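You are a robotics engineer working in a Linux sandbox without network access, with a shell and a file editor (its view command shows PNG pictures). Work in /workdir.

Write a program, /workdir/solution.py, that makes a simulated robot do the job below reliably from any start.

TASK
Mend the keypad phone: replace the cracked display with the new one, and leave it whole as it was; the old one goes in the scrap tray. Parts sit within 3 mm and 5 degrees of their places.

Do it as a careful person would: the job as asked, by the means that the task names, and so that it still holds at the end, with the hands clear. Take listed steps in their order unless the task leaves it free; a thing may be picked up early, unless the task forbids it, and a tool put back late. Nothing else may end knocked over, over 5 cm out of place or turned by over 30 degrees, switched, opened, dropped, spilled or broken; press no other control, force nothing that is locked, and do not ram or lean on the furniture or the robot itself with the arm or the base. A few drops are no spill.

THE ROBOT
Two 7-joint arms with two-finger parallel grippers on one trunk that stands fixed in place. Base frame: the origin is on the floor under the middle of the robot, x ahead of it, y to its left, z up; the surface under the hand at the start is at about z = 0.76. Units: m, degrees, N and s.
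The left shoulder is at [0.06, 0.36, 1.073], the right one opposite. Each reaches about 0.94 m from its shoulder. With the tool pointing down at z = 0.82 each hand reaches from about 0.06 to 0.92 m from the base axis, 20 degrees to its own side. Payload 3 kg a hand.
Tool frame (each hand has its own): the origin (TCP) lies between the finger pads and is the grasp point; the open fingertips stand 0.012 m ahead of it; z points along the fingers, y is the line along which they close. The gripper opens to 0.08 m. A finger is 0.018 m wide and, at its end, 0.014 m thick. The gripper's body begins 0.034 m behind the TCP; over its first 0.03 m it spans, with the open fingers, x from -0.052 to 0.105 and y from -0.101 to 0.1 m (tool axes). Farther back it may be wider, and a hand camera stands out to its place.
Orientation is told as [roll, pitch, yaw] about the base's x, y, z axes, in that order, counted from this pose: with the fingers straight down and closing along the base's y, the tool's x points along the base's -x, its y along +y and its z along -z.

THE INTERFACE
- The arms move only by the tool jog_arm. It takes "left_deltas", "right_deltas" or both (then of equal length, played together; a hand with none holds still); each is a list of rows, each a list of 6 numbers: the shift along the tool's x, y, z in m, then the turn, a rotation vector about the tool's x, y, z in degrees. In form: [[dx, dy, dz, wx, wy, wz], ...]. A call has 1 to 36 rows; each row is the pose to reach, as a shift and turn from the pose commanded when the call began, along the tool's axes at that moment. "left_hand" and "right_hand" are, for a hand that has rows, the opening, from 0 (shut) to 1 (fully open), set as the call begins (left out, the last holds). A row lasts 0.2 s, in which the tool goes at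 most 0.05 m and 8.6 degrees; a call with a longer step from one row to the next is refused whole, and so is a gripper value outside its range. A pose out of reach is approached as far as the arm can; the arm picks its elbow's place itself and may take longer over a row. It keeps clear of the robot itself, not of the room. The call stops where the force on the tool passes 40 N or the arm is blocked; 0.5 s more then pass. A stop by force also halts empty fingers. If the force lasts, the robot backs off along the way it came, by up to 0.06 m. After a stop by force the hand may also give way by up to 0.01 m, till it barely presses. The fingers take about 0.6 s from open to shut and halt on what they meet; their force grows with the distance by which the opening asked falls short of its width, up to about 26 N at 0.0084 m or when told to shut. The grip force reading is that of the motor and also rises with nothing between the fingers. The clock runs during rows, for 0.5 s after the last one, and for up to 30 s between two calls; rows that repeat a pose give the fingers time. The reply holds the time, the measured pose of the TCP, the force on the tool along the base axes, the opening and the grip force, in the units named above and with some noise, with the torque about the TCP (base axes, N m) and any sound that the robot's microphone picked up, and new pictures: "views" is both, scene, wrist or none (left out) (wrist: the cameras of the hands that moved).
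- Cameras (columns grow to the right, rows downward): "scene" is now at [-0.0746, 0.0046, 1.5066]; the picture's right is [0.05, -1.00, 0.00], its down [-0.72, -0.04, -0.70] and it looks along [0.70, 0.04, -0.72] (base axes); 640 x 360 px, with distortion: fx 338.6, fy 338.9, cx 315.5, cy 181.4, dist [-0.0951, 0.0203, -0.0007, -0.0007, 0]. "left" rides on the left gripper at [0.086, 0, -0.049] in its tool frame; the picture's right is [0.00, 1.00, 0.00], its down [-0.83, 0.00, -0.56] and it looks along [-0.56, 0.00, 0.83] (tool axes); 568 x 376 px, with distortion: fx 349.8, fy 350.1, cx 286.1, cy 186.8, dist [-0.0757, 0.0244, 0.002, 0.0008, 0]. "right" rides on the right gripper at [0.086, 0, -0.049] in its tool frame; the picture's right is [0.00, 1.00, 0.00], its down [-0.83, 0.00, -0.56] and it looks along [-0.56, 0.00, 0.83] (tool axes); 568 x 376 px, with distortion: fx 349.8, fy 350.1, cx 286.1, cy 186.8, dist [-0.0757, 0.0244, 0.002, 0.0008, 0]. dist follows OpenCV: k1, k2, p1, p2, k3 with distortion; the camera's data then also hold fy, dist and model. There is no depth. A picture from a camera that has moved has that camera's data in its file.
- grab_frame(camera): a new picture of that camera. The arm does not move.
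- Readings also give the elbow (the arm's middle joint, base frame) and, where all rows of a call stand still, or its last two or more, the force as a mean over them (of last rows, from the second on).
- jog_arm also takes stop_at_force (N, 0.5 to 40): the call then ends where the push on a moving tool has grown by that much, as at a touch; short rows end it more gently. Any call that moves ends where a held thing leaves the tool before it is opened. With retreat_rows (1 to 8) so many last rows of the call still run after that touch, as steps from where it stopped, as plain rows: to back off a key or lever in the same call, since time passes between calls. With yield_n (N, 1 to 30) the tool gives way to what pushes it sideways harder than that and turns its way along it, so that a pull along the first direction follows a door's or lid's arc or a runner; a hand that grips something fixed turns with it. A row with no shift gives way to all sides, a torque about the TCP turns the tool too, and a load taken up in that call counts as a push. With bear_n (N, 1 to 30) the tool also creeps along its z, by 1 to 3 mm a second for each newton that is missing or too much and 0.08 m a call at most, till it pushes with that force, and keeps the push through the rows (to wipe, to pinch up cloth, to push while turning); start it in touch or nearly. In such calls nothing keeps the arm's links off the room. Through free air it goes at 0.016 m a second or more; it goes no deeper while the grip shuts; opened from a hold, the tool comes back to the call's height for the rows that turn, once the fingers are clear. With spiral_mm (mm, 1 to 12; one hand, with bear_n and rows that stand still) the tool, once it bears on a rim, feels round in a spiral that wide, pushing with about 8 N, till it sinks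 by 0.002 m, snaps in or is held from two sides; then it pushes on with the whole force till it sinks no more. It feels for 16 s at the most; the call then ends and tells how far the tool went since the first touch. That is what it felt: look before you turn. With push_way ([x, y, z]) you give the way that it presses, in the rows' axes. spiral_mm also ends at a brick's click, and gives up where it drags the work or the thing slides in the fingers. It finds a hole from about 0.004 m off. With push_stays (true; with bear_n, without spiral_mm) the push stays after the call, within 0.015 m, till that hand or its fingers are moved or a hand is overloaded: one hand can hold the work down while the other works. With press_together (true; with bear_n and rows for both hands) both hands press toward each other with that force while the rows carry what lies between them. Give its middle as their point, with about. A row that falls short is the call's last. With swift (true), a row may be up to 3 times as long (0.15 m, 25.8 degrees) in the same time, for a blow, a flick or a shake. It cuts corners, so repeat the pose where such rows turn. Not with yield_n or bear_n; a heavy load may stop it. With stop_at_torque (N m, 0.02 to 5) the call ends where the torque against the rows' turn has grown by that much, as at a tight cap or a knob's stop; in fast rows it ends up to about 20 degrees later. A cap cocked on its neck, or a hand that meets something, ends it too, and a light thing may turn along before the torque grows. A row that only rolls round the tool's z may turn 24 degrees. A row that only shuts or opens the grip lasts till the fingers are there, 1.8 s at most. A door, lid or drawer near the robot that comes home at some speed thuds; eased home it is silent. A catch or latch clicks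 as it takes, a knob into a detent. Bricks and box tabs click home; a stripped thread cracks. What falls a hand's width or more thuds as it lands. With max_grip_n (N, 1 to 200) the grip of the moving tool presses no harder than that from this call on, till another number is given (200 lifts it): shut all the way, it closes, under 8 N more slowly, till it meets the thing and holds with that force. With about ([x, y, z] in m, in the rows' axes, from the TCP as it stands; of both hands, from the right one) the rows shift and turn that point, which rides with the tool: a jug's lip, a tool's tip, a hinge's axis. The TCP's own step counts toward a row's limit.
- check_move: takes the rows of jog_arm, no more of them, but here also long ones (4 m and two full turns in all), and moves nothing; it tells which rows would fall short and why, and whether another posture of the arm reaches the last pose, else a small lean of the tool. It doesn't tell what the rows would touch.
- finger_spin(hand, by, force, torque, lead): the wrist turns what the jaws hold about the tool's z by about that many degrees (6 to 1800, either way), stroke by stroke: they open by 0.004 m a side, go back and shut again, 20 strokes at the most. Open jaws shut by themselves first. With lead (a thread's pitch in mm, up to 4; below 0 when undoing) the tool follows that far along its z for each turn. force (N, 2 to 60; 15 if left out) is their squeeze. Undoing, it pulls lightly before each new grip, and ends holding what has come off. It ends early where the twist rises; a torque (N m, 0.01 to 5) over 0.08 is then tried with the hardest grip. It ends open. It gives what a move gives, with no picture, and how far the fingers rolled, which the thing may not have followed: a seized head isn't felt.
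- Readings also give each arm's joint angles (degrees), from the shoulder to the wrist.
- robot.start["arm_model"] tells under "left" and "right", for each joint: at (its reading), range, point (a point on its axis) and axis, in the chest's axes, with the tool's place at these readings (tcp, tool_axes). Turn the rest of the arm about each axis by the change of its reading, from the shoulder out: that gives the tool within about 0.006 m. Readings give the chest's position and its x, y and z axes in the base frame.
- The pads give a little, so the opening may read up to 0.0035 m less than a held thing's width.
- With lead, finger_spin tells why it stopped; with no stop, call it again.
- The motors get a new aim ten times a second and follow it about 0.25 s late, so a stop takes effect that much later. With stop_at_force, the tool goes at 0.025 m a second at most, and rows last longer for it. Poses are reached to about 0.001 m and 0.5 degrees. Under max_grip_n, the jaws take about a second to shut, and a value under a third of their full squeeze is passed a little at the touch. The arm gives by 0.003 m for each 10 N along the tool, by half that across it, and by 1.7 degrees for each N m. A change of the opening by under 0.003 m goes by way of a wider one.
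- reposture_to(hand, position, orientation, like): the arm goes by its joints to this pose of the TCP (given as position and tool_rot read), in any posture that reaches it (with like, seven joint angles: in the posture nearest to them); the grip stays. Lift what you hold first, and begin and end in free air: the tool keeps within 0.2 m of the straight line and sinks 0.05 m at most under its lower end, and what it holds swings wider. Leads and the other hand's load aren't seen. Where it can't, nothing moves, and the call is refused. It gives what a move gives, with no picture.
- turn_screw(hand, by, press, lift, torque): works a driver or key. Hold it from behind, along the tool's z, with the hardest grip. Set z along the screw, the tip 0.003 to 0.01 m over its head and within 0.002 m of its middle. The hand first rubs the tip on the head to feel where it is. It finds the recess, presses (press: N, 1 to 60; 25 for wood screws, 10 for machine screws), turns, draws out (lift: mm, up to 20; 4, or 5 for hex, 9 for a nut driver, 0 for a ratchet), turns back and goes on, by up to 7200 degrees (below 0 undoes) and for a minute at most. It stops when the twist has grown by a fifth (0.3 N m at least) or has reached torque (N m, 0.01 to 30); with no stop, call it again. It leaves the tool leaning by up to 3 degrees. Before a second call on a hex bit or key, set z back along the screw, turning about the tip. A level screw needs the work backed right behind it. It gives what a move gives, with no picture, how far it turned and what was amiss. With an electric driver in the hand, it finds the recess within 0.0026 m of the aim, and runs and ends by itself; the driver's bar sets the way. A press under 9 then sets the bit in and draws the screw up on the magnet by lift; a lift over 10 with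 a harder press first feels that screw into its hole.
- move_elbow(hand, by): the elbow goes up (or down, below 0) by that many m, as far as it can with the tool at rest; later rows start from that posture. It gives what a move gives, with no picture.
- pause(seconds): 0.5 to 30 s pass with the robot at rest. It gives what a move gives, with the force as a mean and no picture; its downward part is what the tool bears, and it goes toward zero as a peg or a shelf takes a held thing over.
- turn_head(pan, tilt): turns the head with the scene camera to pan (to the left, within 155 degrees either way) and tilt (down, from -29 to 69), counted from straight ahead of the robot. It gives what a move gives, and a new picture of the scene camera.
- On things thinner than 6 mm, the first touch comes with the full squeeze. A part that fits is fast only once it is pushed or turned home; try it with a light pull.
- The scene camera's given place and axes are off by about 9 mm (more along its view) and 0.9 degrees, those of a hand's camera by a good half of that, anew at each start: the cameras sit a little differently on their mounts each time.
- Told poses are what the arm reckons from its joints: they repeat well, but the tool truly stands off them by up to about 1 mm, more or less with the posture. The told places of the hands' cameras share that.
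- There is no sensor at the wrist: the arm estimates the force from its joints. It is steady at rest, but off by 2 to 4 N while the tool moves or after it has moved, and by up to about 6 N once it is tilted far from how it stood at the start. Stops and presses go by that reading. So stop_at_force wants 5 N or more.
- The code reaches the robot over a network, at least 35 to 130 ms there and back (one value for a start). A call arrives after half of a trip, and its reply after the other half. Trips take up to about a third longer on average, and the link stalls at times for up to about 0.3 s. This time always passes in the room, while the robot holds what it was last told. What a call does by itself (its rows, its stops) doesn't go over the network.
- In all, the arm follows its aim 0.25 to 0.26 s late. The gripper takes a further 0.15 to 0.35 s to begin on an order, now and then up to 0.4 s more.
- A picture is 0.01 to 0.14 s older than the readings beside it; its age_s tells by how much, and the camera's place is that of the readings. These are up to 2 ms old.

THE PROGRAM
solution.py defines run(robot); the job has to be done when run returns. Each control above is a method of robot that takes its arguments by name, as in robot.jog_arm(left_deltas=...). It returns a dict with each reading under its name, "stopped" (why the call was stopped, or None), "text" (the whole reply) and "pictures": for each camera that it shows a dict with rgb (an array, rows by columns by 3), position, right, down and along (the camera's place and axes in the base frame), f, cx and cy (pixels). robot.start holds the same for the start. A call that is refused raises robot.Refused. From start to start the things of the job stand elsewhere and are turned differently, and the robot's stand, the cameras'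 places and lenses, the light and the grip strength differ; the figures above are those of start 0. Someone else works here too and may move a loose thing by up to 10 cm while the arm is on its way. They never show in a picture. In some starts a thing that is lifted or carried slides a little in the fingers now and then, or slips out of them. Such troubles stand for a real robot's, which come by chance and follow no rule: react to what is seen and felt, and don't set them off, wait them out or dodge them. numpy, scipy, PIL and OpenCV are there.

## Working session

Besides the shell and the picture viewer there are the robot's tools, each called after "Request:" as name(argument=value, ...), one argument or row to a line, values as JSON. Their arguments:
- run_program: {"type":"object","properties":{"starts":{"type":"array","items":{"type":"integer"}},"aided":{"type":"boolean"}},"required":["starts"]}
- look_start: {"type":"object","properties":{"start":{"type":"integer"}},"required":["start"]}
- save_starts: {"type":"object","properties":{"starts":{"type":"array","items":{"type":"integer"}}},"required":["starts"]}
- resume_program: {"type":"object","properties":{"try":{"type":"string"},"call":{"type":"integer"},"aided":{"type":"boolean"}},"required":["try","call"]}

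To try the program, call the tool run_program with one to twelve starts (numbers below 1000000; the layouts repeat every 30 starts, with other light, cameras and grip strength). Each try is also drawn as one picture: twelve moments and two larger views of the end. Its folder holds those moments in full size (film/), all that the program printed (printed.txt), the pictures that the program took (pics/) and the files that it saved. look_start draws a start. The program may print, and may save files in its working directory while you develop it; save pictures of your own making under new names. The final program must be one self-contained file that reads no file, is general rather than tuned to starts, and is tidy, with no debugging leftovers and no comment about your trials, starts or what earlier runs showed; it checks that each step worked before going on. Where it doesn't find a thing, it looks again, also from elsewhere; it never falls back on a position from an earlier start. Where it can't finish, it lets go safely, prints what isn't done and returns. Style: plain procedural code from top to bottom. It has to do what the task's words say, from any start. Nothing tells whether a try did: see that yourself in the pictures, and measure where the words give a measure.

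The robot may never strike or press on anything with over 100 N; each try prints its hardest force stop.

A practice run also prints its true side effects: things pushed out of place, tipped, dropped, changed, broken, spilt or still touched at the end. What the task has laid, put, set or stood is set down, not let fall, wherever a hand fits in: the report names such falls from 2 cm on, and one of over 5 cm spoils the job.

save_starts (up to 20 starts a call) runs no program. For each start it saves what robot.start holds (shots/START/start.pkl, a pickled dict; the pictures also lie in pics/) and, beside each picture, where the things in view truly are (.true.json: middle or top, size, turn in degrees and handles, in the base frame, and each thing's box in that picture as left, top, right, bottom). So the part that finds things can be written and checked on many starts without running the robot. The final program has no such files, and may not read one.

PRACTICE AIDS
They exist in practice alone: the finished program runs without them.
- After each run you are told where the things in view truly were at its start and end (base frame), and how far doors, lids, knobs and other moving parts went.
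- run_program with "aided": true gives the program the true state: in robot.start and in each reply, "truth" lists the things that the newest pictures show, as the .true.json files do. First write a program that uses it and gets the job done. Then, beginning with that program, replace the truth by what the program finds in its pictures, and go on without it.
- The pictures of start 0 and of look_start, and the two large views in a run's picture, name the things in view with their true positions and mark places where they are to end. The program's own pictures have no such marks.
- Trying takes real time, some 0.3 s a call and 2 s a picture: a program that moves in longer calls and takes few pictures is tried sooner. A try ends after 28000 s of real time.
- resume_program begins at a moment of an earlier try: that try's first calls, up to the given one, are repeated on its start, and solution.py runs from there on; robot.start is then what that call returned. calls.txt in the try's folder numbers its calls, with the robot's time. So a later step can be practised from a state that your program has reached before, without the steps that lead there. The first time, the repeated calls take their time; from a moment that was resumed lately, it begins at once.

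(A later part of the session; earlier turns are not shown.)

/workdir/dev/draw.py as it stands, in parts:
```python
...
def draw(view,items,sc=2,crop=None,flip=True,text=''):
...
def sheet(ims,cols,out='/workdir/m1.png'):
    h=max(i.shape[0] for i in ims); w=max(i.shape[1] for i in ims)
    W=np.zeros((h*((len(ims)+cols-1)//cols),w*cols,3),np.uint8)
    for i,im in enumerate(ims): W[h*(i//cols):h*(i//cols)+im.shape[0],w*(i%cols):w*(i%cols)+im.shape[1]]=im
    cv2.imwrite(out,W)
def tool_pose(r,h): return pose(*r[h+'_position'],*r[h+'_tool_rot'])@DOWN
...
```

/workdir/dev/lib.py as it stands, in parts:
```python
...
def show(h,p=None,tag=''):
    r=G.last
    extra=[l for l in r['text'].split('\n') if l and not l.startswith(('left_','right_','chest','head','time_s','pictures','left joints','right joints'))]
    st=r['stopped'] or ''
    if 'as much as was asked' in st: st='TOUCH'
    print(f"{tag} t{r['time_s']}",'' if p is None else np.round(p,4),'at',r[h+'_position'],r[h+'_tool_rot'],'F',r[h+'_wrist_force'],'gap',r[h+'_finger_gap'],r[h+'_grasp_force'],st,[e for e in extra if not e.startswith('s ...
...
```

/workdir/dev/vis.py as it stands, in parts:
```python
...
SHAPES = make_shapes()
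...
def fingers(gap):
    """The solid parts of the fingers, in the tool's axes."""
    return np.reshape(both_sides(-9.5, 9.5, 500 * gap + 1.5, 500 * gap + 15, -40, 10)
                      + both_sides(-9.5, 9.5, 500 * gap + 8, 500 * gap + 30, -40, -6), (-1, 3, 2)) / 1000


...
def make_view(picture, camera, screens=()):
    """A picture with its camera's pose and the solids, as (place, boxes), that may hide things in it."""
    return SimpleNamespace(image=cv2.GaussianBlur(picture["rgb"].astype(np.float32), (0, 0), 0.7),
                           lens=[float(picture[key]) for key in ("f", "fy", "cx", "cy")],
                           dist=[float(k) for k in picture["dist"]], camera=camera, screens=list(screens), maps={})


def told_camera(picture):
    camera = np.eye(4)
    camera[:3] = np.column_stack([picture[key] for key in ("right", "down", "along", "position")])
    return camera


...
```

```bash
cd /workdir && cat runs/012_start0/trace.txt | cut -c1-230; echo; head -50 runs/012_start2/trace.txt | cut -c1-230
```

```text
[6 t7.7 p2]   mount left [3.9, 0.1, -10.4, 0.1, -0.1, -0.2] True
[10 t12.7 p4]   mount right [-1.1, 4.5, 4.2, 0.1, 0.1, -0.0] True
[15 t20.4 p7]   holder [689.2, 144.0, 760.1, 0.0, 0.0, 0.1] TRUE [690.0, 145.0, 789.0] yaw 0.0 tilt 0 mount [3.9, -0.1, -10.4, -0.0, -0.2, -0.2]
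[21 t31.4 p10]   anywhere tray [578.5, -144.3, 760.1, 1.3, -0.2, 13.3] [0.92, 0.89, 0.76, 0.73] TRUE [578.0, -143.0, 760.0] yaw 13.0 tilt 0
[23 t35.0 p11]   near tray [578.6, -142.5, 759.6, -0.1, 0.2, 13.2] [0.92, 0.92, 0.4] TRUE [578.0, -143.0, 760.0] yaw 13.0 tilt 0
[25 t38.2 p12]   anywhere new display [591.9, 27.7, 771.9, 0.0, -0.3, -33.2] [0.98, 0.58, 0.56, 0.0] TRUE [592.0, 28.0, 773.0] yaw -33.0 tilt 0
[27 t41.2 p13]   near new display [591.3, 27.5, 772.5, -0.0, -0.1, -33.2] [0.98, 0.98] TRUE [592.0, 28.0, 773.0] yaw -33.0 tilt 0
[27 t41.2 p13]   spots {'cracked display': [-0.165, -0.01], 'new display': [-0.165, -0.01], 'bezel': [-0.16, 0.08], 'keypad': [-0.16, 0.16], 'front shell': [-0.155, 0.245], 'torch bumper': [-0.145, 0.34], 'plain bumper': [-0.195, 
[27 t41.2 p13] ===== plain bumper bench
[29 t45.6 p14]   near plain bumper [627.6, 144.8, 784.4, -0.0, -0.1, 0.3] [0.83, 0.83] TRUE [628.0, 145.0, 785.0] yaw 0.0 tilt 0
[32 t48.8 p15]   near plain bumper [627.7, 144.9, 784.4, -0.1, 0.1, 0.3] [0.93, 0.93] TRUE [628.0, 145.0, 785.0] yaw 0.0 tilt 0
[35 t53.5 p15]    * bring/bring/pick  ['heard: pop']
[37 t55.4 p16]   held plain bumper [-0.4, -0.1, -17.7, -0.4, -1.1, -0.5] [0.95, 0.95] at [626.8, 144.9, 806.9, -0.3, -1.0, 0.1] TRUE [627.0, 145.0, 808.0] yaw 0.0 tilt 0
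[39 t60.8 p17]   held plain bumper [-0.1, -0.2, -17.7, -0.4, -3.4, -0.5] [0.88, 0.88, 0.71] at [494.4, 483.4, 773.1, -0.1, -2.5, -0.0] TRUE [495.0, 484.0, 774.0] yaw 0.0 tilt 1
[40 t63.1 p17]   lower plain bumper -0.5
[43 t66.8 p18]   near plain bumper [493.2, 481.9, 759.4, -0.0, -0.1, -0.7] [0.85, 0.85] TRUE [494.0, 482.0, 760.0] yaw -1.0 tilt 0
[43 t66.8 p18] done: plain bumper to its bench
[43 t66.8 p18] ===== torch bumper bench
[45 t71.7 p19]   near torch bumper [750.3, 144.7, 784.3, -0.0, -0.0, 0.2] [0.86, 0.86] TRUE [751.0, 145.0, 785.0] yaw 0.0 tilt 0
[48 t74.9 p20]   near torch bumper [750.4, 144.9, 784.2, -0.1, 0.1, 0.3] [0.97, 0.97] TRUE [751.0, 145.0, 785.0] yaw 0.0 tilt 0
[50 t77.8 p20]    * bring/bring/pick  ['heard: pop']
[52 t79.7 p21]   held torch bumper [-0.3, -0.1, -18.3, -0.1, 0.2, -0.1] [0.92, 0.91, 0.53] at [750.4, 144.7, 806.8, -0.2, 0.2, 0.2] TRUE [750.0, 145.0, 808.0] yaw 0.0 tilt 0
[54 t86.1 p22]   held torch bumper [-0.3, -0.1, -18.3, -0.1, 0.2, -0.1] [0.94, 0.84, 0.57] at [543.8, 484.4, 774.4, 0.1, 0.3, 0.1] TRUE [544.0, 484.0, 775.0] yaw 0.0 tilt 0
[55 t89.0 p22]   lower torch bumper -0.6
[58 t92.6 p23]   near torch bumper [544.0, 484.4, 759.1, -0.0, 0.1, 0.2] [0.92, 0.92, 0.92] TRUE [544.0, 485.0, 760.0] yaw 0.0 tilt 0
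[58 t92.6 p23] done: torch bumper to its bench
[58 t92.6 p23] ===== front shell bench
[60 t97.2 p24]   near front shell [689.1, 144.8, 788.5, -0.1, -0.0, 0.1] [0.96, 0.96, 0.71, 0.32] TRUE [690.0, 145.0, 789.0] yaw 0.0 tilt 0
[63 t100.4 p25]   near front shell [689.1, 144.9, 788.5, -0.0, -0.0, 0.0] [0.87, 0.87, 0.87] TRUE [690.0, 145.0, 789.0] yaw 0.0 tilt 0
[66 t104.0 p25]    * bring/bring/pick  ['heard: pop']
[68 t105.8 p26]   held front shell [-0.1, -0.0, -13.3, -0.0, 0.1, 0.0] [0.84, 0.84, 0.39, 0.17] at [688.6, 144.4, 807.6, -0.1, 0.1, 0.0] TRUE [690.0, 144.0, 808.0] yaw 0.0 tilt 0
[70 t110.8 p27]   held front shell [-0.1, -0.0, -13.4, -0.2, 0.2, 0.0] [0.93, 0.92, 0.92, 0.92] at [533.9, 389.1, 774.7, -0.0, 0.2, -0.1] TRUE [535.0, 389.0, 775.0] yaw 0.0 tilt 0
[71 t113.5 p27]   lower front shell -0.6
[74 t116.9 p28]   near front shell [534.2, 388.5, 759.8, -0.0, 0.1, -0.1] [0.94, 0.94, 0.94, 0.94] TRUE [535.0, 389.0, 760.0] yaw 0.0 tilt 0
[74 t116.9 p28] done: front shell to its bench
[74 t116.9 p28] ===== keypad bench
[76 t121.1 p29]   near keypad [659.8, 145.0, 789.5, 0.0, 0.0, 0.2] [0.78, 0.73] TRUE [660.0, 145.0, 791.0] yaw 0.0 tilt 0
[79 t124.3 p30]   near keypad [659.3, 144.9, 790.3, -0.1, -0.0, -0.1] [0.76, 0.76] TRUE [660.0, 145.0, 791.0] yaw 0.0 tilt 0
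[84 t129.6 p31]   held keypad [-0.4, -0.1, -14.2, -0.3, 0.3, -0.2] [0.77, 0.77, 0.53, 0.42] at [659.1, 144.7, 803.4, -0.3, 0.3, -0.1] TRUE [659.0, 145.0, 804.0] yaw 0.0 tilt 0
[86 t133.7 p32]   held keypad [-0.3, -0.1, -14.2, -0.3, -0.0, -0.0] [0.82, 0.82, 0.63, 0.57] at [529.2, 303.6, 774.4, 0.1, -0.0, 0.5] TRUE [529.0, 304.0, 774.0] yaw 0.0 tilt 0
[87 t136.4 p32]   lower keypad -0.2
[90 t140.2 p33]   near keypad [529.7, 303.4, 759.2, 0.0, -0.0, 0.2] [0.84, 0.84, 0.84] TRUE [530.0, 304.0, 760.0] yaw 0.0 tilt 0
[90 t140.2 p33] done: keypad to its bench
[90 t140.2 p33] ===== bezel bench
[92 t144.0 p34]   near bezel [715.3, 144.7, 791.4, -0.1, 0.0, -0.0] [0.99, 0.99] TRUE [716.0, 145.0, 792.0] yaw 0.0 tilt 0
[95 t147.2 p35]   near bezel [715.3, 144.8, 791.2, -0.1, 0.0, 0.0] [0.88, 0.88] TRUE [716.0, 145.0, 792.0] yaw 0.0 tilt 0
[100 t152.5 p36]   held bezel [-0.1, -0.0, -12.8, -0.3, 0.2, -0.1] [0.84, 0.84, 0.55, 0.53] at [715.0, 144.8, 805.4, -0.3, 0.2, 0.0] TRUE [716.0, 145.0, 806.0] yaw 0.0 tilt 0
[102 t156.4 p37]   held bezel [0.1, -0.0, -12.9, -0.3, 0.2, -0.1] [0.93, 0.93, 0.93, 0.45] at [529.6, 224.2, 773.3, -0.2, 0.2, 0.0] TRUE [530.0, 224.0, 774.0] yaw 0.0 tilt 0
[103 t159.0 p37]   lower bezel -0.7
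[106 t162.4 p38]   near bezel [529.3, 223.9, 759.4, -0.0, 0.0, 0.0] [0.99, 0.99] TRUE [529.0, 224.0, 760.0] yaw 0.0 tilt 0
[106 t162.4 p38] done: bezel to its bench
[106 t162.4 p38] ===== cracked display tray
[108 t165.8 p39]   near cracked display [714.9, 144.4, 789.9, -0.1, 0.2, -0.1] [0.96, 0.96, 0.52] TRUE [716.0, 144.0, 791.0] yaw 0.0 tilt 0
[111 t169.0 p40]   near cracked display [715.0, 144.3, 790.1, -0.2, 0.1, -0.0] [0.96, 0.96] TRUE [716.0, 144.0, 791.0] yaw 0.0 tilt 0
[115 t173.8 p41]   held cracked display [-0.6, -0.1, -14.0, -0.3, 0.4, 0.0] [0.75, 0.75, 0.73, 0.38] at [714.7, 143.6, 812.2, -0.3, 0.2, 0.0] TRUE [716.0, 144.0, 813.0] yaw 0.0 tilt 0
[117 t178.3 p42]   held cracked display [-0.2, -0.0, -13.7, -0.3, -1.0, -0.0] [0.84, 0.83, 0.83, 0.36] at [577.7, -141.9, 786.5, -0.2, -1.2, 13.1] TRUE [578.0, -142.0, 787.0] yaw 13.0 tilt 0
[117 t178.3 p42]   near tray [578.9, -142.2, 759.5, -0.0, 0.2, 13.3] [0.9, 0.9, 0.27] TRUE [578.0, -143.0, 760.0] yaw 13.0 tilt 0
[119 t182.2 p42]   lower cracked display 0.3
[122 t185.8 p43]   near cracked display [578.6, -142.0, 763.3, -0.0, 0.1, 13.1] [0.91, 0.91] TRUE [579.0, -142.0, 764.0] yaw 13.0 tilt 0
[122 t185.8 p43]   near tray [578.2, -142.3, 759.7, -0.0, 0.1, 13.3] [0.9, 0.9, 0.43] TRUE [579.0, -143.0, 760.0] yaw 13.0 tilt 0
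[122 t185.8 p43] done: cracked display to its tray
[122 t185.8 p43] ===== new display seat
[124 t189.9 p44]   near new display [591.1, 28.2, 772.9, -0.0, -0.0, -33.2] [0.84, 0.84, 0.84] TRUE [592.0, 28.0, 773.0] yaw -33.0 tilt 0
[127 t193.4 p45]   near new display [591.1, 28.6, 772.7, -0.1, 0.0, -33.2] [0.96, 0.96] TRUE [592.0, 28.0, 773.0] yaw -33.0 tilt 0
[132 t198.9 p46]   held new display [-0.1, -0.1, -13.0, -0.4, -0.1, -0.1] [0.97, 0.97, 0.97, 0.97] at [590.8, 28.8, 795.3, -0.2, 0.0, -33.2] TRUE [592.0, 28.0, 795.0] yaw -33.0 tilt 0
[134 t202.3 p47]   held new display [-0.0, -0.1, -13.1, -0.4, -0.1, -0.1] [0.78, 0.78, 0.77, 0.77] at [715.5, 144.1, 798.9, 0.1, -0.0, -0.5] TRUE [716.0, 144.0, 799.0] yaw 0.0 tilt 0
[141 t209.4 p47]   lower new display 0.7
[144 t212.2 p48]   held new display [-0.1, -0.1, -13.1, -0.4, -0.1, -0.1] [0.91, 0.91, 0.91, 0.91] at [715.0, 144.5, 790.8, -0.4, -0.1, -0.0] TRUE [716.0, 144.0, 791.0] yaw 0.0 tilt 0
[144 t212.2 p48]    new display offered at 0, 0: height 0.000721918671665045, off [ 0.1  0.3  0.7 -0.2 -0.2  0. ] []
[146 t214.2 p49]   held new display [-0.0, -0.1, -13.1, -0.4, -0.2, -0.1] [0.77, 0.77, 0.77, 0.77] at [714.9, 144.3, 798.4, -0.4, -0.2, -0.0] TRUE [716.0, 144.0, 799.0] yaw 0.0 tilt 0
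[153 t221.0 p49]   lower new display 1.1
[156 t224.1 p50]   held new display [-0.1, -0.1, -13.1, -0.4, -0.1, -0.1] [0.91, 0.91, 0.91, 0.91] at [715.1, 144.2, 790.7, -0.4, -0.1, -0.0] TRUE [716.0, 144.0, 791.0] yaw 0.0 tilt 0
[156 t224.1 p50]    new display offered at 0, 0: height 0.0011243309529892498, off [ 0.1 -0.   0.7 -0.2 -0.2  0. ] []
[159 t227.7 p51]   near new display [715.5, 144.4, 789.9, -0.1, 0.1, 0.1] [0.99, 0.99, 0.54] TRUE [716.0, 145.0, 791.0] yaw 0.0 tilt 0
[159 t227.7 p51] done: new display to its seat
[159 t227.7 p51] ===== bezel seat
[161 t231.5 p52]   near bezel [529.1, 223.9, 759.4, -0.1, -0.0, 0.1] [0.99, 0.99] TRUE [529.0, 224.0, 760.0] yaw 0.0 tilt 0
[164 t234.9 p53]   near bezel [529.3, 224.2, 759.5, -0.2, 0.0, 0.1] [0.99, 0.99] TRUE [529.0, 224.0, 760.0] yaw 0.0 tilt 0
[169 t240.2 p54]   held bezel [0.2, -0.0, -13.2, -0.2, -0.1, -0.1] [0.92, 0.92, 0.92, 0.45] at [529.0, 224.7, 772.7, -0.2, -0.1, 0.0] TRUE [529.0, 224.0, 773.0] yaw 0.0 tilt 0
[171 t244.2 p55]   held bezel [0.2, -0.1, -13.2, -0.2, -0.1, -0.0] [0.87, 0.87, 0.64, 0.51] at [715.0, 144.6, 801.9, -0.2, -0.1, 0.1] TRUE [715.0, 144.0, 802.0] yaw 0.0 tilt 0
[174 t248.1 p55]   lower bezel 0.2
[177 t250.9 p56]   held bezel [0.2, -0.0, -13.2, -0.2, -0.1, -0.1] [0.94, 0.94, 0.94, 0.57] at [716.1, 144.2, 791.4, 0.2, -0.0, -0.5] TRUE [716.0, 144.0, 792.0] yaw 0.0 tilt 0
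[177 t250.9 p56]    bezel offered at 0, 0: height 0.00021951969232092416, off [ 0.8 -0.5  0.1  0.3 -0.  -0.5] []
[180 t254.2 p57]   near bezel [715.9, 143.8, 791.5, -0.0, 0.0, -0.4] [0.99, 0.99] TRUE [716.0, 144.0, 792.0] yaw 0.0 tilt 0
[180 t254.2 p57] done: bezel to its seat
[180 t254.2 p57] ===== keypad seat
[182 t258.1 p58]   near keypad [529.7, 303.4, 758.8, 0.0, -0.0, 0.1] [0.84, 0.84, 0.84] TRUE [530.0, 304.0, 760.0] yaw 0.0 tilt 0
[185 t261.4 p59]   near keypad [529.6, 303.5, 759.6, -0.0, -0.1, 0.1] [0.85, 0.84, 0.84] TRUE [530.0, 304.0, 760.0] yaw 0.0 tilt 0
[189 t266.0 p60]   held keypad [-0.1, -0.1, -13.5, -0.2, 0.1, -0.1] [0.83, 0.83, 0.62, 0.58] at [529.2, 303.4, 773.5, -0.1, -0.0, -0.1] TRUE [530.0, 303.0, 774.0] yaw 0.0 tilt 0
[191 t270.2 p61]   held keypad [0.1, -0.1, -13.7, -0.4, 0.2, -0.3] [0.81, 0.81, 0.55, 0.53] at [660.3, 144.8, 802.2, -0.3, 0.1, -0.3] TRUE [660.0, 145.0, 803.0] yaw 0.0 tilt 0
[194 t274.1 p61]   lower keypad 0.2
[197 t276.9 p62]   held keypad [0.2, -0.2, -13.8, -0.6, 0.1, -0.3] [0.76, 0.76, 0.76, 0.57] at [659.5, 145.0, 790.3, -0.5, 0.0, -0.3] TRUE [659.0, 145.0, 791.0] yaw 0.0 tilt 0
[197 t276.9 p62]    keypad offered at 0, 0: height 0.0001976395569129874, off [ 0.2  0.1  0.1 -0.4  0.  -0.2] []
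[200 t280.2 p63]   near keypad [659.3, 145.0, 789.6, -0.0, -0.0, 0.1] [0.73, 0.73, 0.73] TRUE [659.0, 145.0, 791.0] yaw 0.0 tilt 0
[200 t280.2 p63] done: keypad to its seat
[200 t280.2 p63] ===== front shell seat
[202 t284.8 p64]   near front shell [534.2, 388.6, 759.8, -0.0, 0.1, -0.1] [0.96, 0.96, 0.96, 0.96] TRUE [535.0, 389.0, 760.0] yaw 0.0 tilt 0
[205 t288.2 p65]   near front shell [534.1, 388.9, 759.3, -0.1, -0.0, -0.1] [0.92, 0.92, 0.92, 0.92] TRUE [535.0, 389.0, 760.0] yaw 0.0 tilt 0
[209 t293.1 p66]   held front shell [0.2, -0.1, -14.1, -0.1, 0.3, -0.0] [0.93, 0.93, 0.93, 0.92] at [534.4, 388.5, 773.2, -0.2, 0.1, -0.1] TRUE [535.0, 388.0, 774.0] yaw 0.0 tilt 0
[211 t298.1 p67]   held front shell [0.3, -0.1, -14.0, -0.1, 0.1, 0.0] [0.83, 0.83, 0.43, 0.19] at [689.4, 144.7, 805.5, -0.2, -0.1, -0.1] TRUE [690.0, 145.0, 806.0] yaw 0.0 tilt 0
[214 t302.6 p67]    * bring/bring/fit/lower stopped in row 11 (left hand): the force on the tool changed by as much as was asked; the commanded pose now l ['heard: snap']
[214 t302.6 p67]   lower front shell -0.0
[217 t305.6 p68]   held front shell [0.3, -0.1, -14.1, -0.1, 0.1, -0.0] [0.75, 0.75, 0.47, 0.19] at [689.1, 145.0, 788.4, -0.2, -0.1, -0.0] TRUE [690.0, 145.0, 789.0] yaw 0.0 tilt 0
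[217 t305.6 p68]    front shell offered at 0, 0: height -1.600969013360043e-05, off [ 0.   0.  -0.1 -0.2 -0.1 -0. ] ['heard: snap']
[220 t309.2 p69]   near front shell [689.2, 144.8, 788.6, -0.0, -0.1, -0.0] [0.9, 0.9, 0.9, 0.3] TRUE [690.0, 145.0, 789.0] yaw 0.0 tilt 0
[220 t309.2 p69] done: front shell to its seat
[220 t309.2 p69] ===== torch bumper seat
[222 t314.0 p70]   near torch bumper [544.0, 484.0, 759.0, -0.1, 0.0, 0.2] [0.94, 0.94] TRUE [544.0, 485.0, 760.0] yaw 0.0 tilt 0
[225 t317.4 p71]   near torch bumper [544.2, 484.5, 759.3, -0.1, 0.1, 0.4] [0.96, 0.96] TRUE [544.0, 485.0, 760.0] yaw 0.0 tilt 0
[230 t322.7 p72]   held torch bumper [0.0, -0.2, -17.8, -0.6, 0.0, 0.1] [0.96, 0.96, 0.56] at [544.4, 484.4, 773.9, -0.5, 0.2, 0.7] TRUE [544.0, 485.0, 774.0] yaw 0.0 tilt 1
[232 t329.1 p73]   held torch bumper [-0.0, -0.2, -17.8, -0.7, 0.0, -0.1] [0.94, 0.94, 0.49] at [749.3, 144.4, 806.4, -0.3, -0.1, 0.1] TRUE [749.0, 144.0, 807.0] yaw 0.0 tilt 0
[235 t334.4 p73]    * bring/bring/fit/lower stopped in row 14 (left hand): the force on the tool changed by as much as was asked; the commanded pose now l ['heard: snap']
[235 t334.4 p73]   lower torch bumper -0.2
[238 t337.5 p74]   held torch bumper [0.0, -0.2, -17.9, -0.8, 0.1, -0.2] [0.96, 0.95, 0.76] at [750.6, 144.9, 783.9, -0.2, 0.2, 0.4] TRUE [751.0, 145.0, 785.0] yaw 0.0 tilt 0
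[238 t337.5 p74]    torch bumper offered at 0, 0: height -0.00016748120589682447, off [ 0.2  0.  -0.3 -0.1  0.1  0.1] ['heard: snap']
[241 t341.2 p75]   near torch bumper [750.1, 144.6, 784.2, -0.0, 0.0, 0.4] [0.85, 0.85] TRUE [751.0, 145.0, 785.0] yaw 0.0 tilt 0
[241 t341.2 p75] done: torch bumper to its seat
[241 t341.2 p75] ===== plain bumper seat
[243 t345.9 p76]   near plain bumper [492.9, 482.0, 759.4, -0.1, -0.1, -0.7] [0.9, 0.89] TRUE [494.0, 482.0, 760.0] yaw -1.0 tilt 0
[246 t349.3 p77]   near plain bumper [493.1, 482.5, 759.4, -0.1, -0.0, -0.7] [0.92, 0.92] TRUE [494.0, 482.0, 760.0] yaw -1.0 tilt 0
[251 t354.6 p78]   held plain bumper [-0.1, -0.1, -17.3, -0.1, -3.1, 0.0] [0.87, 0.86, 0.67] at [493.7, 482.2, 773.9, -0.0, -3.3, -0.5] TRUE [494.0, 482.0, 775.0] yaw -1.0 tilt 0
[253 t360.2 p79]   held plain bumper [-0.4, -0.1, -17.3, -0.2, -0.2, -0.0] [0.88, 0.87, 0.74] at [627.0, 144.5, 806.8, -0.3, 2.9, 0.2] TRUE [628.0, 144.0, 807.0] yaw 0.0 tilt 3
[256 t365.5 p79]    * bring/bring/fit/lower stopped in row 14 (left hand): the force on the tool changed by as much as was asked; the commanded pose now l ['heard: snap']
[256 t365.5 p79]   lower plain bumper 0.0
[259 t368.5 p80]   held plain bumper [-0.4, 0.0, -17.3, 0.0, 0.6, -0.4] [0.89, 0.89, 0.74] at [627.4, 145.0, 784.3, -0.3, 0.6, -0.2] TRUE [628.0, 145.0, 785.0] yaw 0.0 tilt 0
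[259 t368.5 p80]    plain bumper offered at 0, 0: height 2.1789103340497107e-06, off [-0.4  0.1 -0.  -0.2  0.5 -0.5] ['heard: snap']
[262 t372.1 p81]   near plain bumper [627.7, 144.8, 784.2, -0.0, -0.1, 0.1] [0.93, 0.93] TRUE [628.0, 145.0, 785.0] yaw 0.0 tilt 0
[262 t372.1 p81] done: plain bumper to its seat

[6 t8.4 p2]   mount left [2.0, -2.7, 2.0, 0.2, 0.1, 0.5] True
[10 t13.8 p4]   mount right [0.6, -4.5, 4.5, 0.0, 0.2, 0.2] True
[15 t22.2 p7]   holder [740.5, 144.6, 760.9, 0.0, 0.0, -0.1] TRUE [740.0, 145.0, 789.0] yaw 0.0 tilt 0 mount [2.1, -2.6, 2.0, 0.3, 0.1, 0.5]
[21 t33.6 p10]   anywhere tray [626.8, -135.8, 759.4, 1.0, -0.7, 4.2] [0.91, 0.71, 0.71, 0.69] TRUE [626.0, -134.0, 760.0] yaw 4.0 tilt 0
[23 t37.4 p11]   near tray [626.3, -133.7, 760.5, -0.0, 0.2, 4.1] [0.9, 0.9, 0.41] TRUE [626.0, -134.0, 760.0] yaw 4.0 tilt 0
[25 t40.5 p12]   anywhere new display [664.4, 50.4, 772.0, -0.1, -0.6, 17.0] [0.99, 0.98, 0.5, 0.0] TRUE [664.0, 50.0, 773.0] yaw 17.0 tilt 0
[27 t43.9 p13]   near new display [663.8, 50.1, 773.2, 0.0, -0.1, 17.0] [0.98, 0.98] TRUE [664.0, 50.0, 773.0] yaw 17.0 tilt 0
[27 t43.9 p13]   spots {'cracked display': [-0.165, -0.01], 'new display': [-0.165, -0.01], 'bezel': [-0.16, 0.08], 'keypad': [-0.16, 0.16], 'front shell': [-0.155, 0.245], 'torch bumper': [-0.145, 0.34], 'plain bumper': [-0.195, 
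[27 t43.9 p13] ===== plain bumper bench
[29 t47.0 p14]   near plain bumper [677.9, 144.9, 785.2, 0.0, 0.0, -0.0] [0.92, 0.88] TRUE [678.0, 145.0, 785.0] yaw 0.0 tilt 0
[32 t50.4 p15]   near plain bumper [678.1, 144.7, 785.0, -0.0, -0.1, -0.2] [0.96, 0.95] TRUE [678.0, 145.0, 785.0] yaw 0.0 tilt 0
[35 t54.2 p15]    * bring/bring/pick  ['heard: pop']
[37 t56.2 p16]   held plain bumper [-0.3, 0.0, -17.9, -0.1, -0.8, -0.1] [0.92, 0.92, 0.58] at [677.4, 144.4, 808.3, -0.1, -0.8, -0.1] TRUE [677.0, 145.0, 808.0] yaw 0.0 tilt 0
[39 t61.8 p17]   held plain bumper [0.0, 0.0, -18.0, -0.1, -3.5, -0.0] [0.88, 0.88, 0.78] at [547.3, 484.9, 774.5, 0.2, -2.7, -0.1] TRUE [547.0, 485.0, 775.0] yaw 0.0 tilt 1
[40 t64.3 p17]   lower plain bumper -0.3
[43 t68.2 p18]   near plain bumper [545.9, 485.1, 760.3, -0.0, -0.1, -0.3] [0.92, 0.92] TRUE [546.0, 485.0, 760.0] yaw 0.0 tilt 0
[43 t68.2 p18] done: plain bumper to its bench
[43 t68.2 p18] ===== torch bumper bench
[45 t73.1 p19]   near torch bumper [800.7, 144.7, 784.9, -0.0, -0.0, -0.2] [0.8, 0.8] TRUE [801.0, 145.0, 785.0] yaw 0.0 tilt 0
[48 t76.5 p20]   near torch bumper None [0.41, 0.41] TRUE [801.0, 145.0, 785.0] yaw 0.0 tilt 0
[51 t80.4 p21]   anywhere torch bumper [800.4, 144.8, 785.5, -0.2, -0.5, -0.6] [0.83, 0.75, 0.45, 0.45] TRUE [801.0, 145.0, 785.0] yaw 0.0 tilt 0
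[53 t83.6 p22]   near torch bumper [801.1, 144.7, 785.3, 0.2, -3.3, -0.1] [0.87, 0.87, 0.87] TRUE [801.0, 145.0, 785.0] yaw 0.0 tilt 0
[53 t83.6 p22] torch bumper: it was moved while the hand came down
[55 t86.5 p23]   near torch bumper [800.7, 144.8, 785.1, -0.0, -0.0, -0.1] [0.8, 0.79] TRUE [801.0, 145.0, 785.0] yaw 0.0 tilt 0
[58 t89.9 p24]   near torch bumper None [0.46, 0.46] TRUE [801.0, 145.0, 785.0] yaw 0.0 tilt 0
[61 t93.8 p25]   anywhere torch bumper [800.4, 144.6, 785.5, 0.0, -1.2, -0.3] [0.84, 0.74, 0.64, 0.48] TRUE [801.0, 145.0, 785.0] yaw 0.0 tilt 0
[63 t97.1 p26]   near torch bumper [801.2, 144.8, 785.1, 0.5, -3.2, 0.1] [0.9, 0.89, 0.89] TRUE [801.0, 145.0, 785.0] yaw 0.0 tilt 0
[63 t97.1 p26] torch bumper: it was moved while the hand came down
[65 t99.8 p27]   near torch bumper [800.7, 144.8, 785.1, -0.0, -0.0, -0.1] [0.79, 0.79] TRUE [801.0, 145.0, 785.0] yaw 0.0 tilt 0
[68 t103.2 p28]   near torch bumper None [0.46, 0.46] TRUE [801.0, 145.0, 785.0] yaw 0.0 tilt 0
[71 t106.9 p29]   anywhere torch bumper [800.7, 144.6, 785.5, -0.3, -1.3, -0.5] [0.85, 0.74, 0.74, 0.49] TRUE [801.0, 145.0, 785.0] yaw 0.0 tilt 0
[73 t110.1 p30]   near torch bumper [801.2, 144.8, 785.1, 0.3, -3.1, -0.0] [0.89, 0.89] TRUE [801.0, 145.0, 785.0] yaw 0.0 tilt 0
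[73 t110.1 p30] torch bumper: it was moved while the hand came down
[75 t113.0 p31]   near torch bumper [800.6, 144.8, 785.1, -0.1, -0.0, -0.2] [0.8, 0.8] TRUE [801.0, 145.0, 785.0] yaw 0.0 tilt 0
[78 t116.5 p32]   near torch bumper None [0.46, 0.46] TRUE [801.0, 145.0, 785.0] yaw 0.0 tilt 0
[81 t120.2 p33]   anywhere torch bumper [800.5, 144.7, 785.9, -0.0, -1.4, -0.3] [0.87, 0.82, 0.74, 0.47] TRUE [801.0, 145.0, 785.0] yaw 0.0 tilt 0
[83 t123.4 p34]   near torch bumper [800.7, 144.8, 785.1, -0.0, -0.0, -0.2] [0.9, 0.9, 0.89] TRUE [801.0, 145.0, 785.0] yaw 0.0 tilt 0
[83 t123.4 p34] torch bumper: it was moved while the hand came down
[85 t126.3 p35]   near torch bumper [800.7, 144.7, 785.1, -0.1, -0.0, -0.2] [0.8, 0.8] TRUE [801.0, 145.0, 785.0] yaw 0.0 tilt 0
[88 t129.7 p36]   near torch bumper None [0.44, 0.44] TRUE [801.0, 145.0, 785.0] yaw 0.0 tilt 0
[91 t133.6 p37]   anywhere torch bumper [800.6, 144.6, 785.6, 0.1, -1.3, -0.1] [0.87, 0.66, 0.49, 0.36] TRUE [801.0, 145.0, 785.0] yaw 0.0 tilt 0
[93 t136.8 p38]   near torch bumper [800.7, 144.8, 785.1, -0.0, -0.0, -0.2] [0.9, 0.9] TRUE [801.0, 145.0, 785.0] yaw 0.0 tilt 0
[93 t136.8 p38] torch bumper: it was moved while the hand came down
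[95 t139.8 p39]   near torch bumper [800.6, 144.7, 784.9, -0.1, -0.0, -0.1] [0.8, 0.8] TRUE [801.0, 145.0, 785.0] yaw 0.0 tilt 0
[98 t143.2 p40]   near torch bumper None [0.41, 0.41] TRUE [801.0, 145.0, 785.0] yaw 0.0 tilt 0
[101 t147.1 p41]   anywhere torch bumper [800.5, 144.4, 785.8, -0.2, -1.1, -0.5] [0.86, 0.68, 0.49, 0.36] TRUE [801.0, 145.0, 785.0] yaw 0.0 tilt 0
[103 t150.4 p42]   near torch bumper [801.2, 145.0, 785.2, 0.7, -3.4, 0.2] [0.89, 0.89, 0.89] TRUE [801.0, 145.0, 785.0] yaw 0.0 tilt 0
[103 t150.4 p42] torch bumper: it was moved while the hand came down
[105 t153.3 p43]   near torch bumper [800.9, 144.9, 784.9, -0.1, -0.0, -0.2] [0.8, 0.8] TRUE [801.0, 145.0, 785.0] yaw 0.0 tilt 0
[108 t156.8 p44]   near torch bumper None [0.46, 0.46] TRUE [801.0, 145.0, 785.0] yaw 0.0 tilt 0
```

```bash
cd /workdir/dev && cat > show.py <<'EOF'
#!/usr/bin/env python3
# usage: show.py run p1 p2 ... [raw] [sc=1.5] [cols=2]
import sys,pickle
sys.path.insert(0,'/workdir/dev')
from draw import *
import vis
exec(open('/workdir/dev/job.py').read(),vis.__dict__)
from vis import *
def load(run):
    import glob
    d=glob.glob(f'/workdir/runs/{run}')[0]
    return pickle.load(open(d+'/log2.pkl','rb'))
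def getview(e,sought=None,screens=True):
    r=e['reply']; h=list(r['pictures'])[0] if len(r['pictures'])==1 else 'scene'
    p=dict(r['pictures'][h]); p['rgb']=cv2.imdecode(p['rgb'],1)
    if h=='scene': return make_view(p,told_camera(p)),None,h
    tool=tool_pose(r,h)
    sc=[(pl,SHAPES[n].solids) for n,pl in e['places'].items() if n!=(sought or e['name'])] if screens else []
    return make_view(p,tool@e['mounts'].get(h,vis.MOUNT),sc+[(tool,fingers(r[h+'_finger_gap']))]),tool,h
if __name__=='__main__':
    L=load(sys.argv[1])['log']; opts=dict(a.split('=') for a in sys.argv[2:] if '=' in a); ims=[]
    for a in sys.argv[2:]:
        if a.isdigit():
            e=L[int(a)]; v,tool,h=getview(e)
            items=[] if 'raw' in sys.argv else [(SHAPES[n],T) for n,s,T in e['fits'][-1:]]
            crop=[int(c) for c in opts['crop'].split(',')] if 'crop' in opts else None
            ims.append(draw(v,items,float(opts.get('sc',1.5)),crop,flip=h!='scene',text=f"p{a} {e['name']} {'/'.join(e['stack'][-2:])} "+' '.join(f'{s:.2f}' for n,s,T in e['fits'])))
    sheet(ims,int(opts.get('cols',2)))
EOF
python3 show.py 012_start2 19 20 17 22
```

```text
(no output)
```

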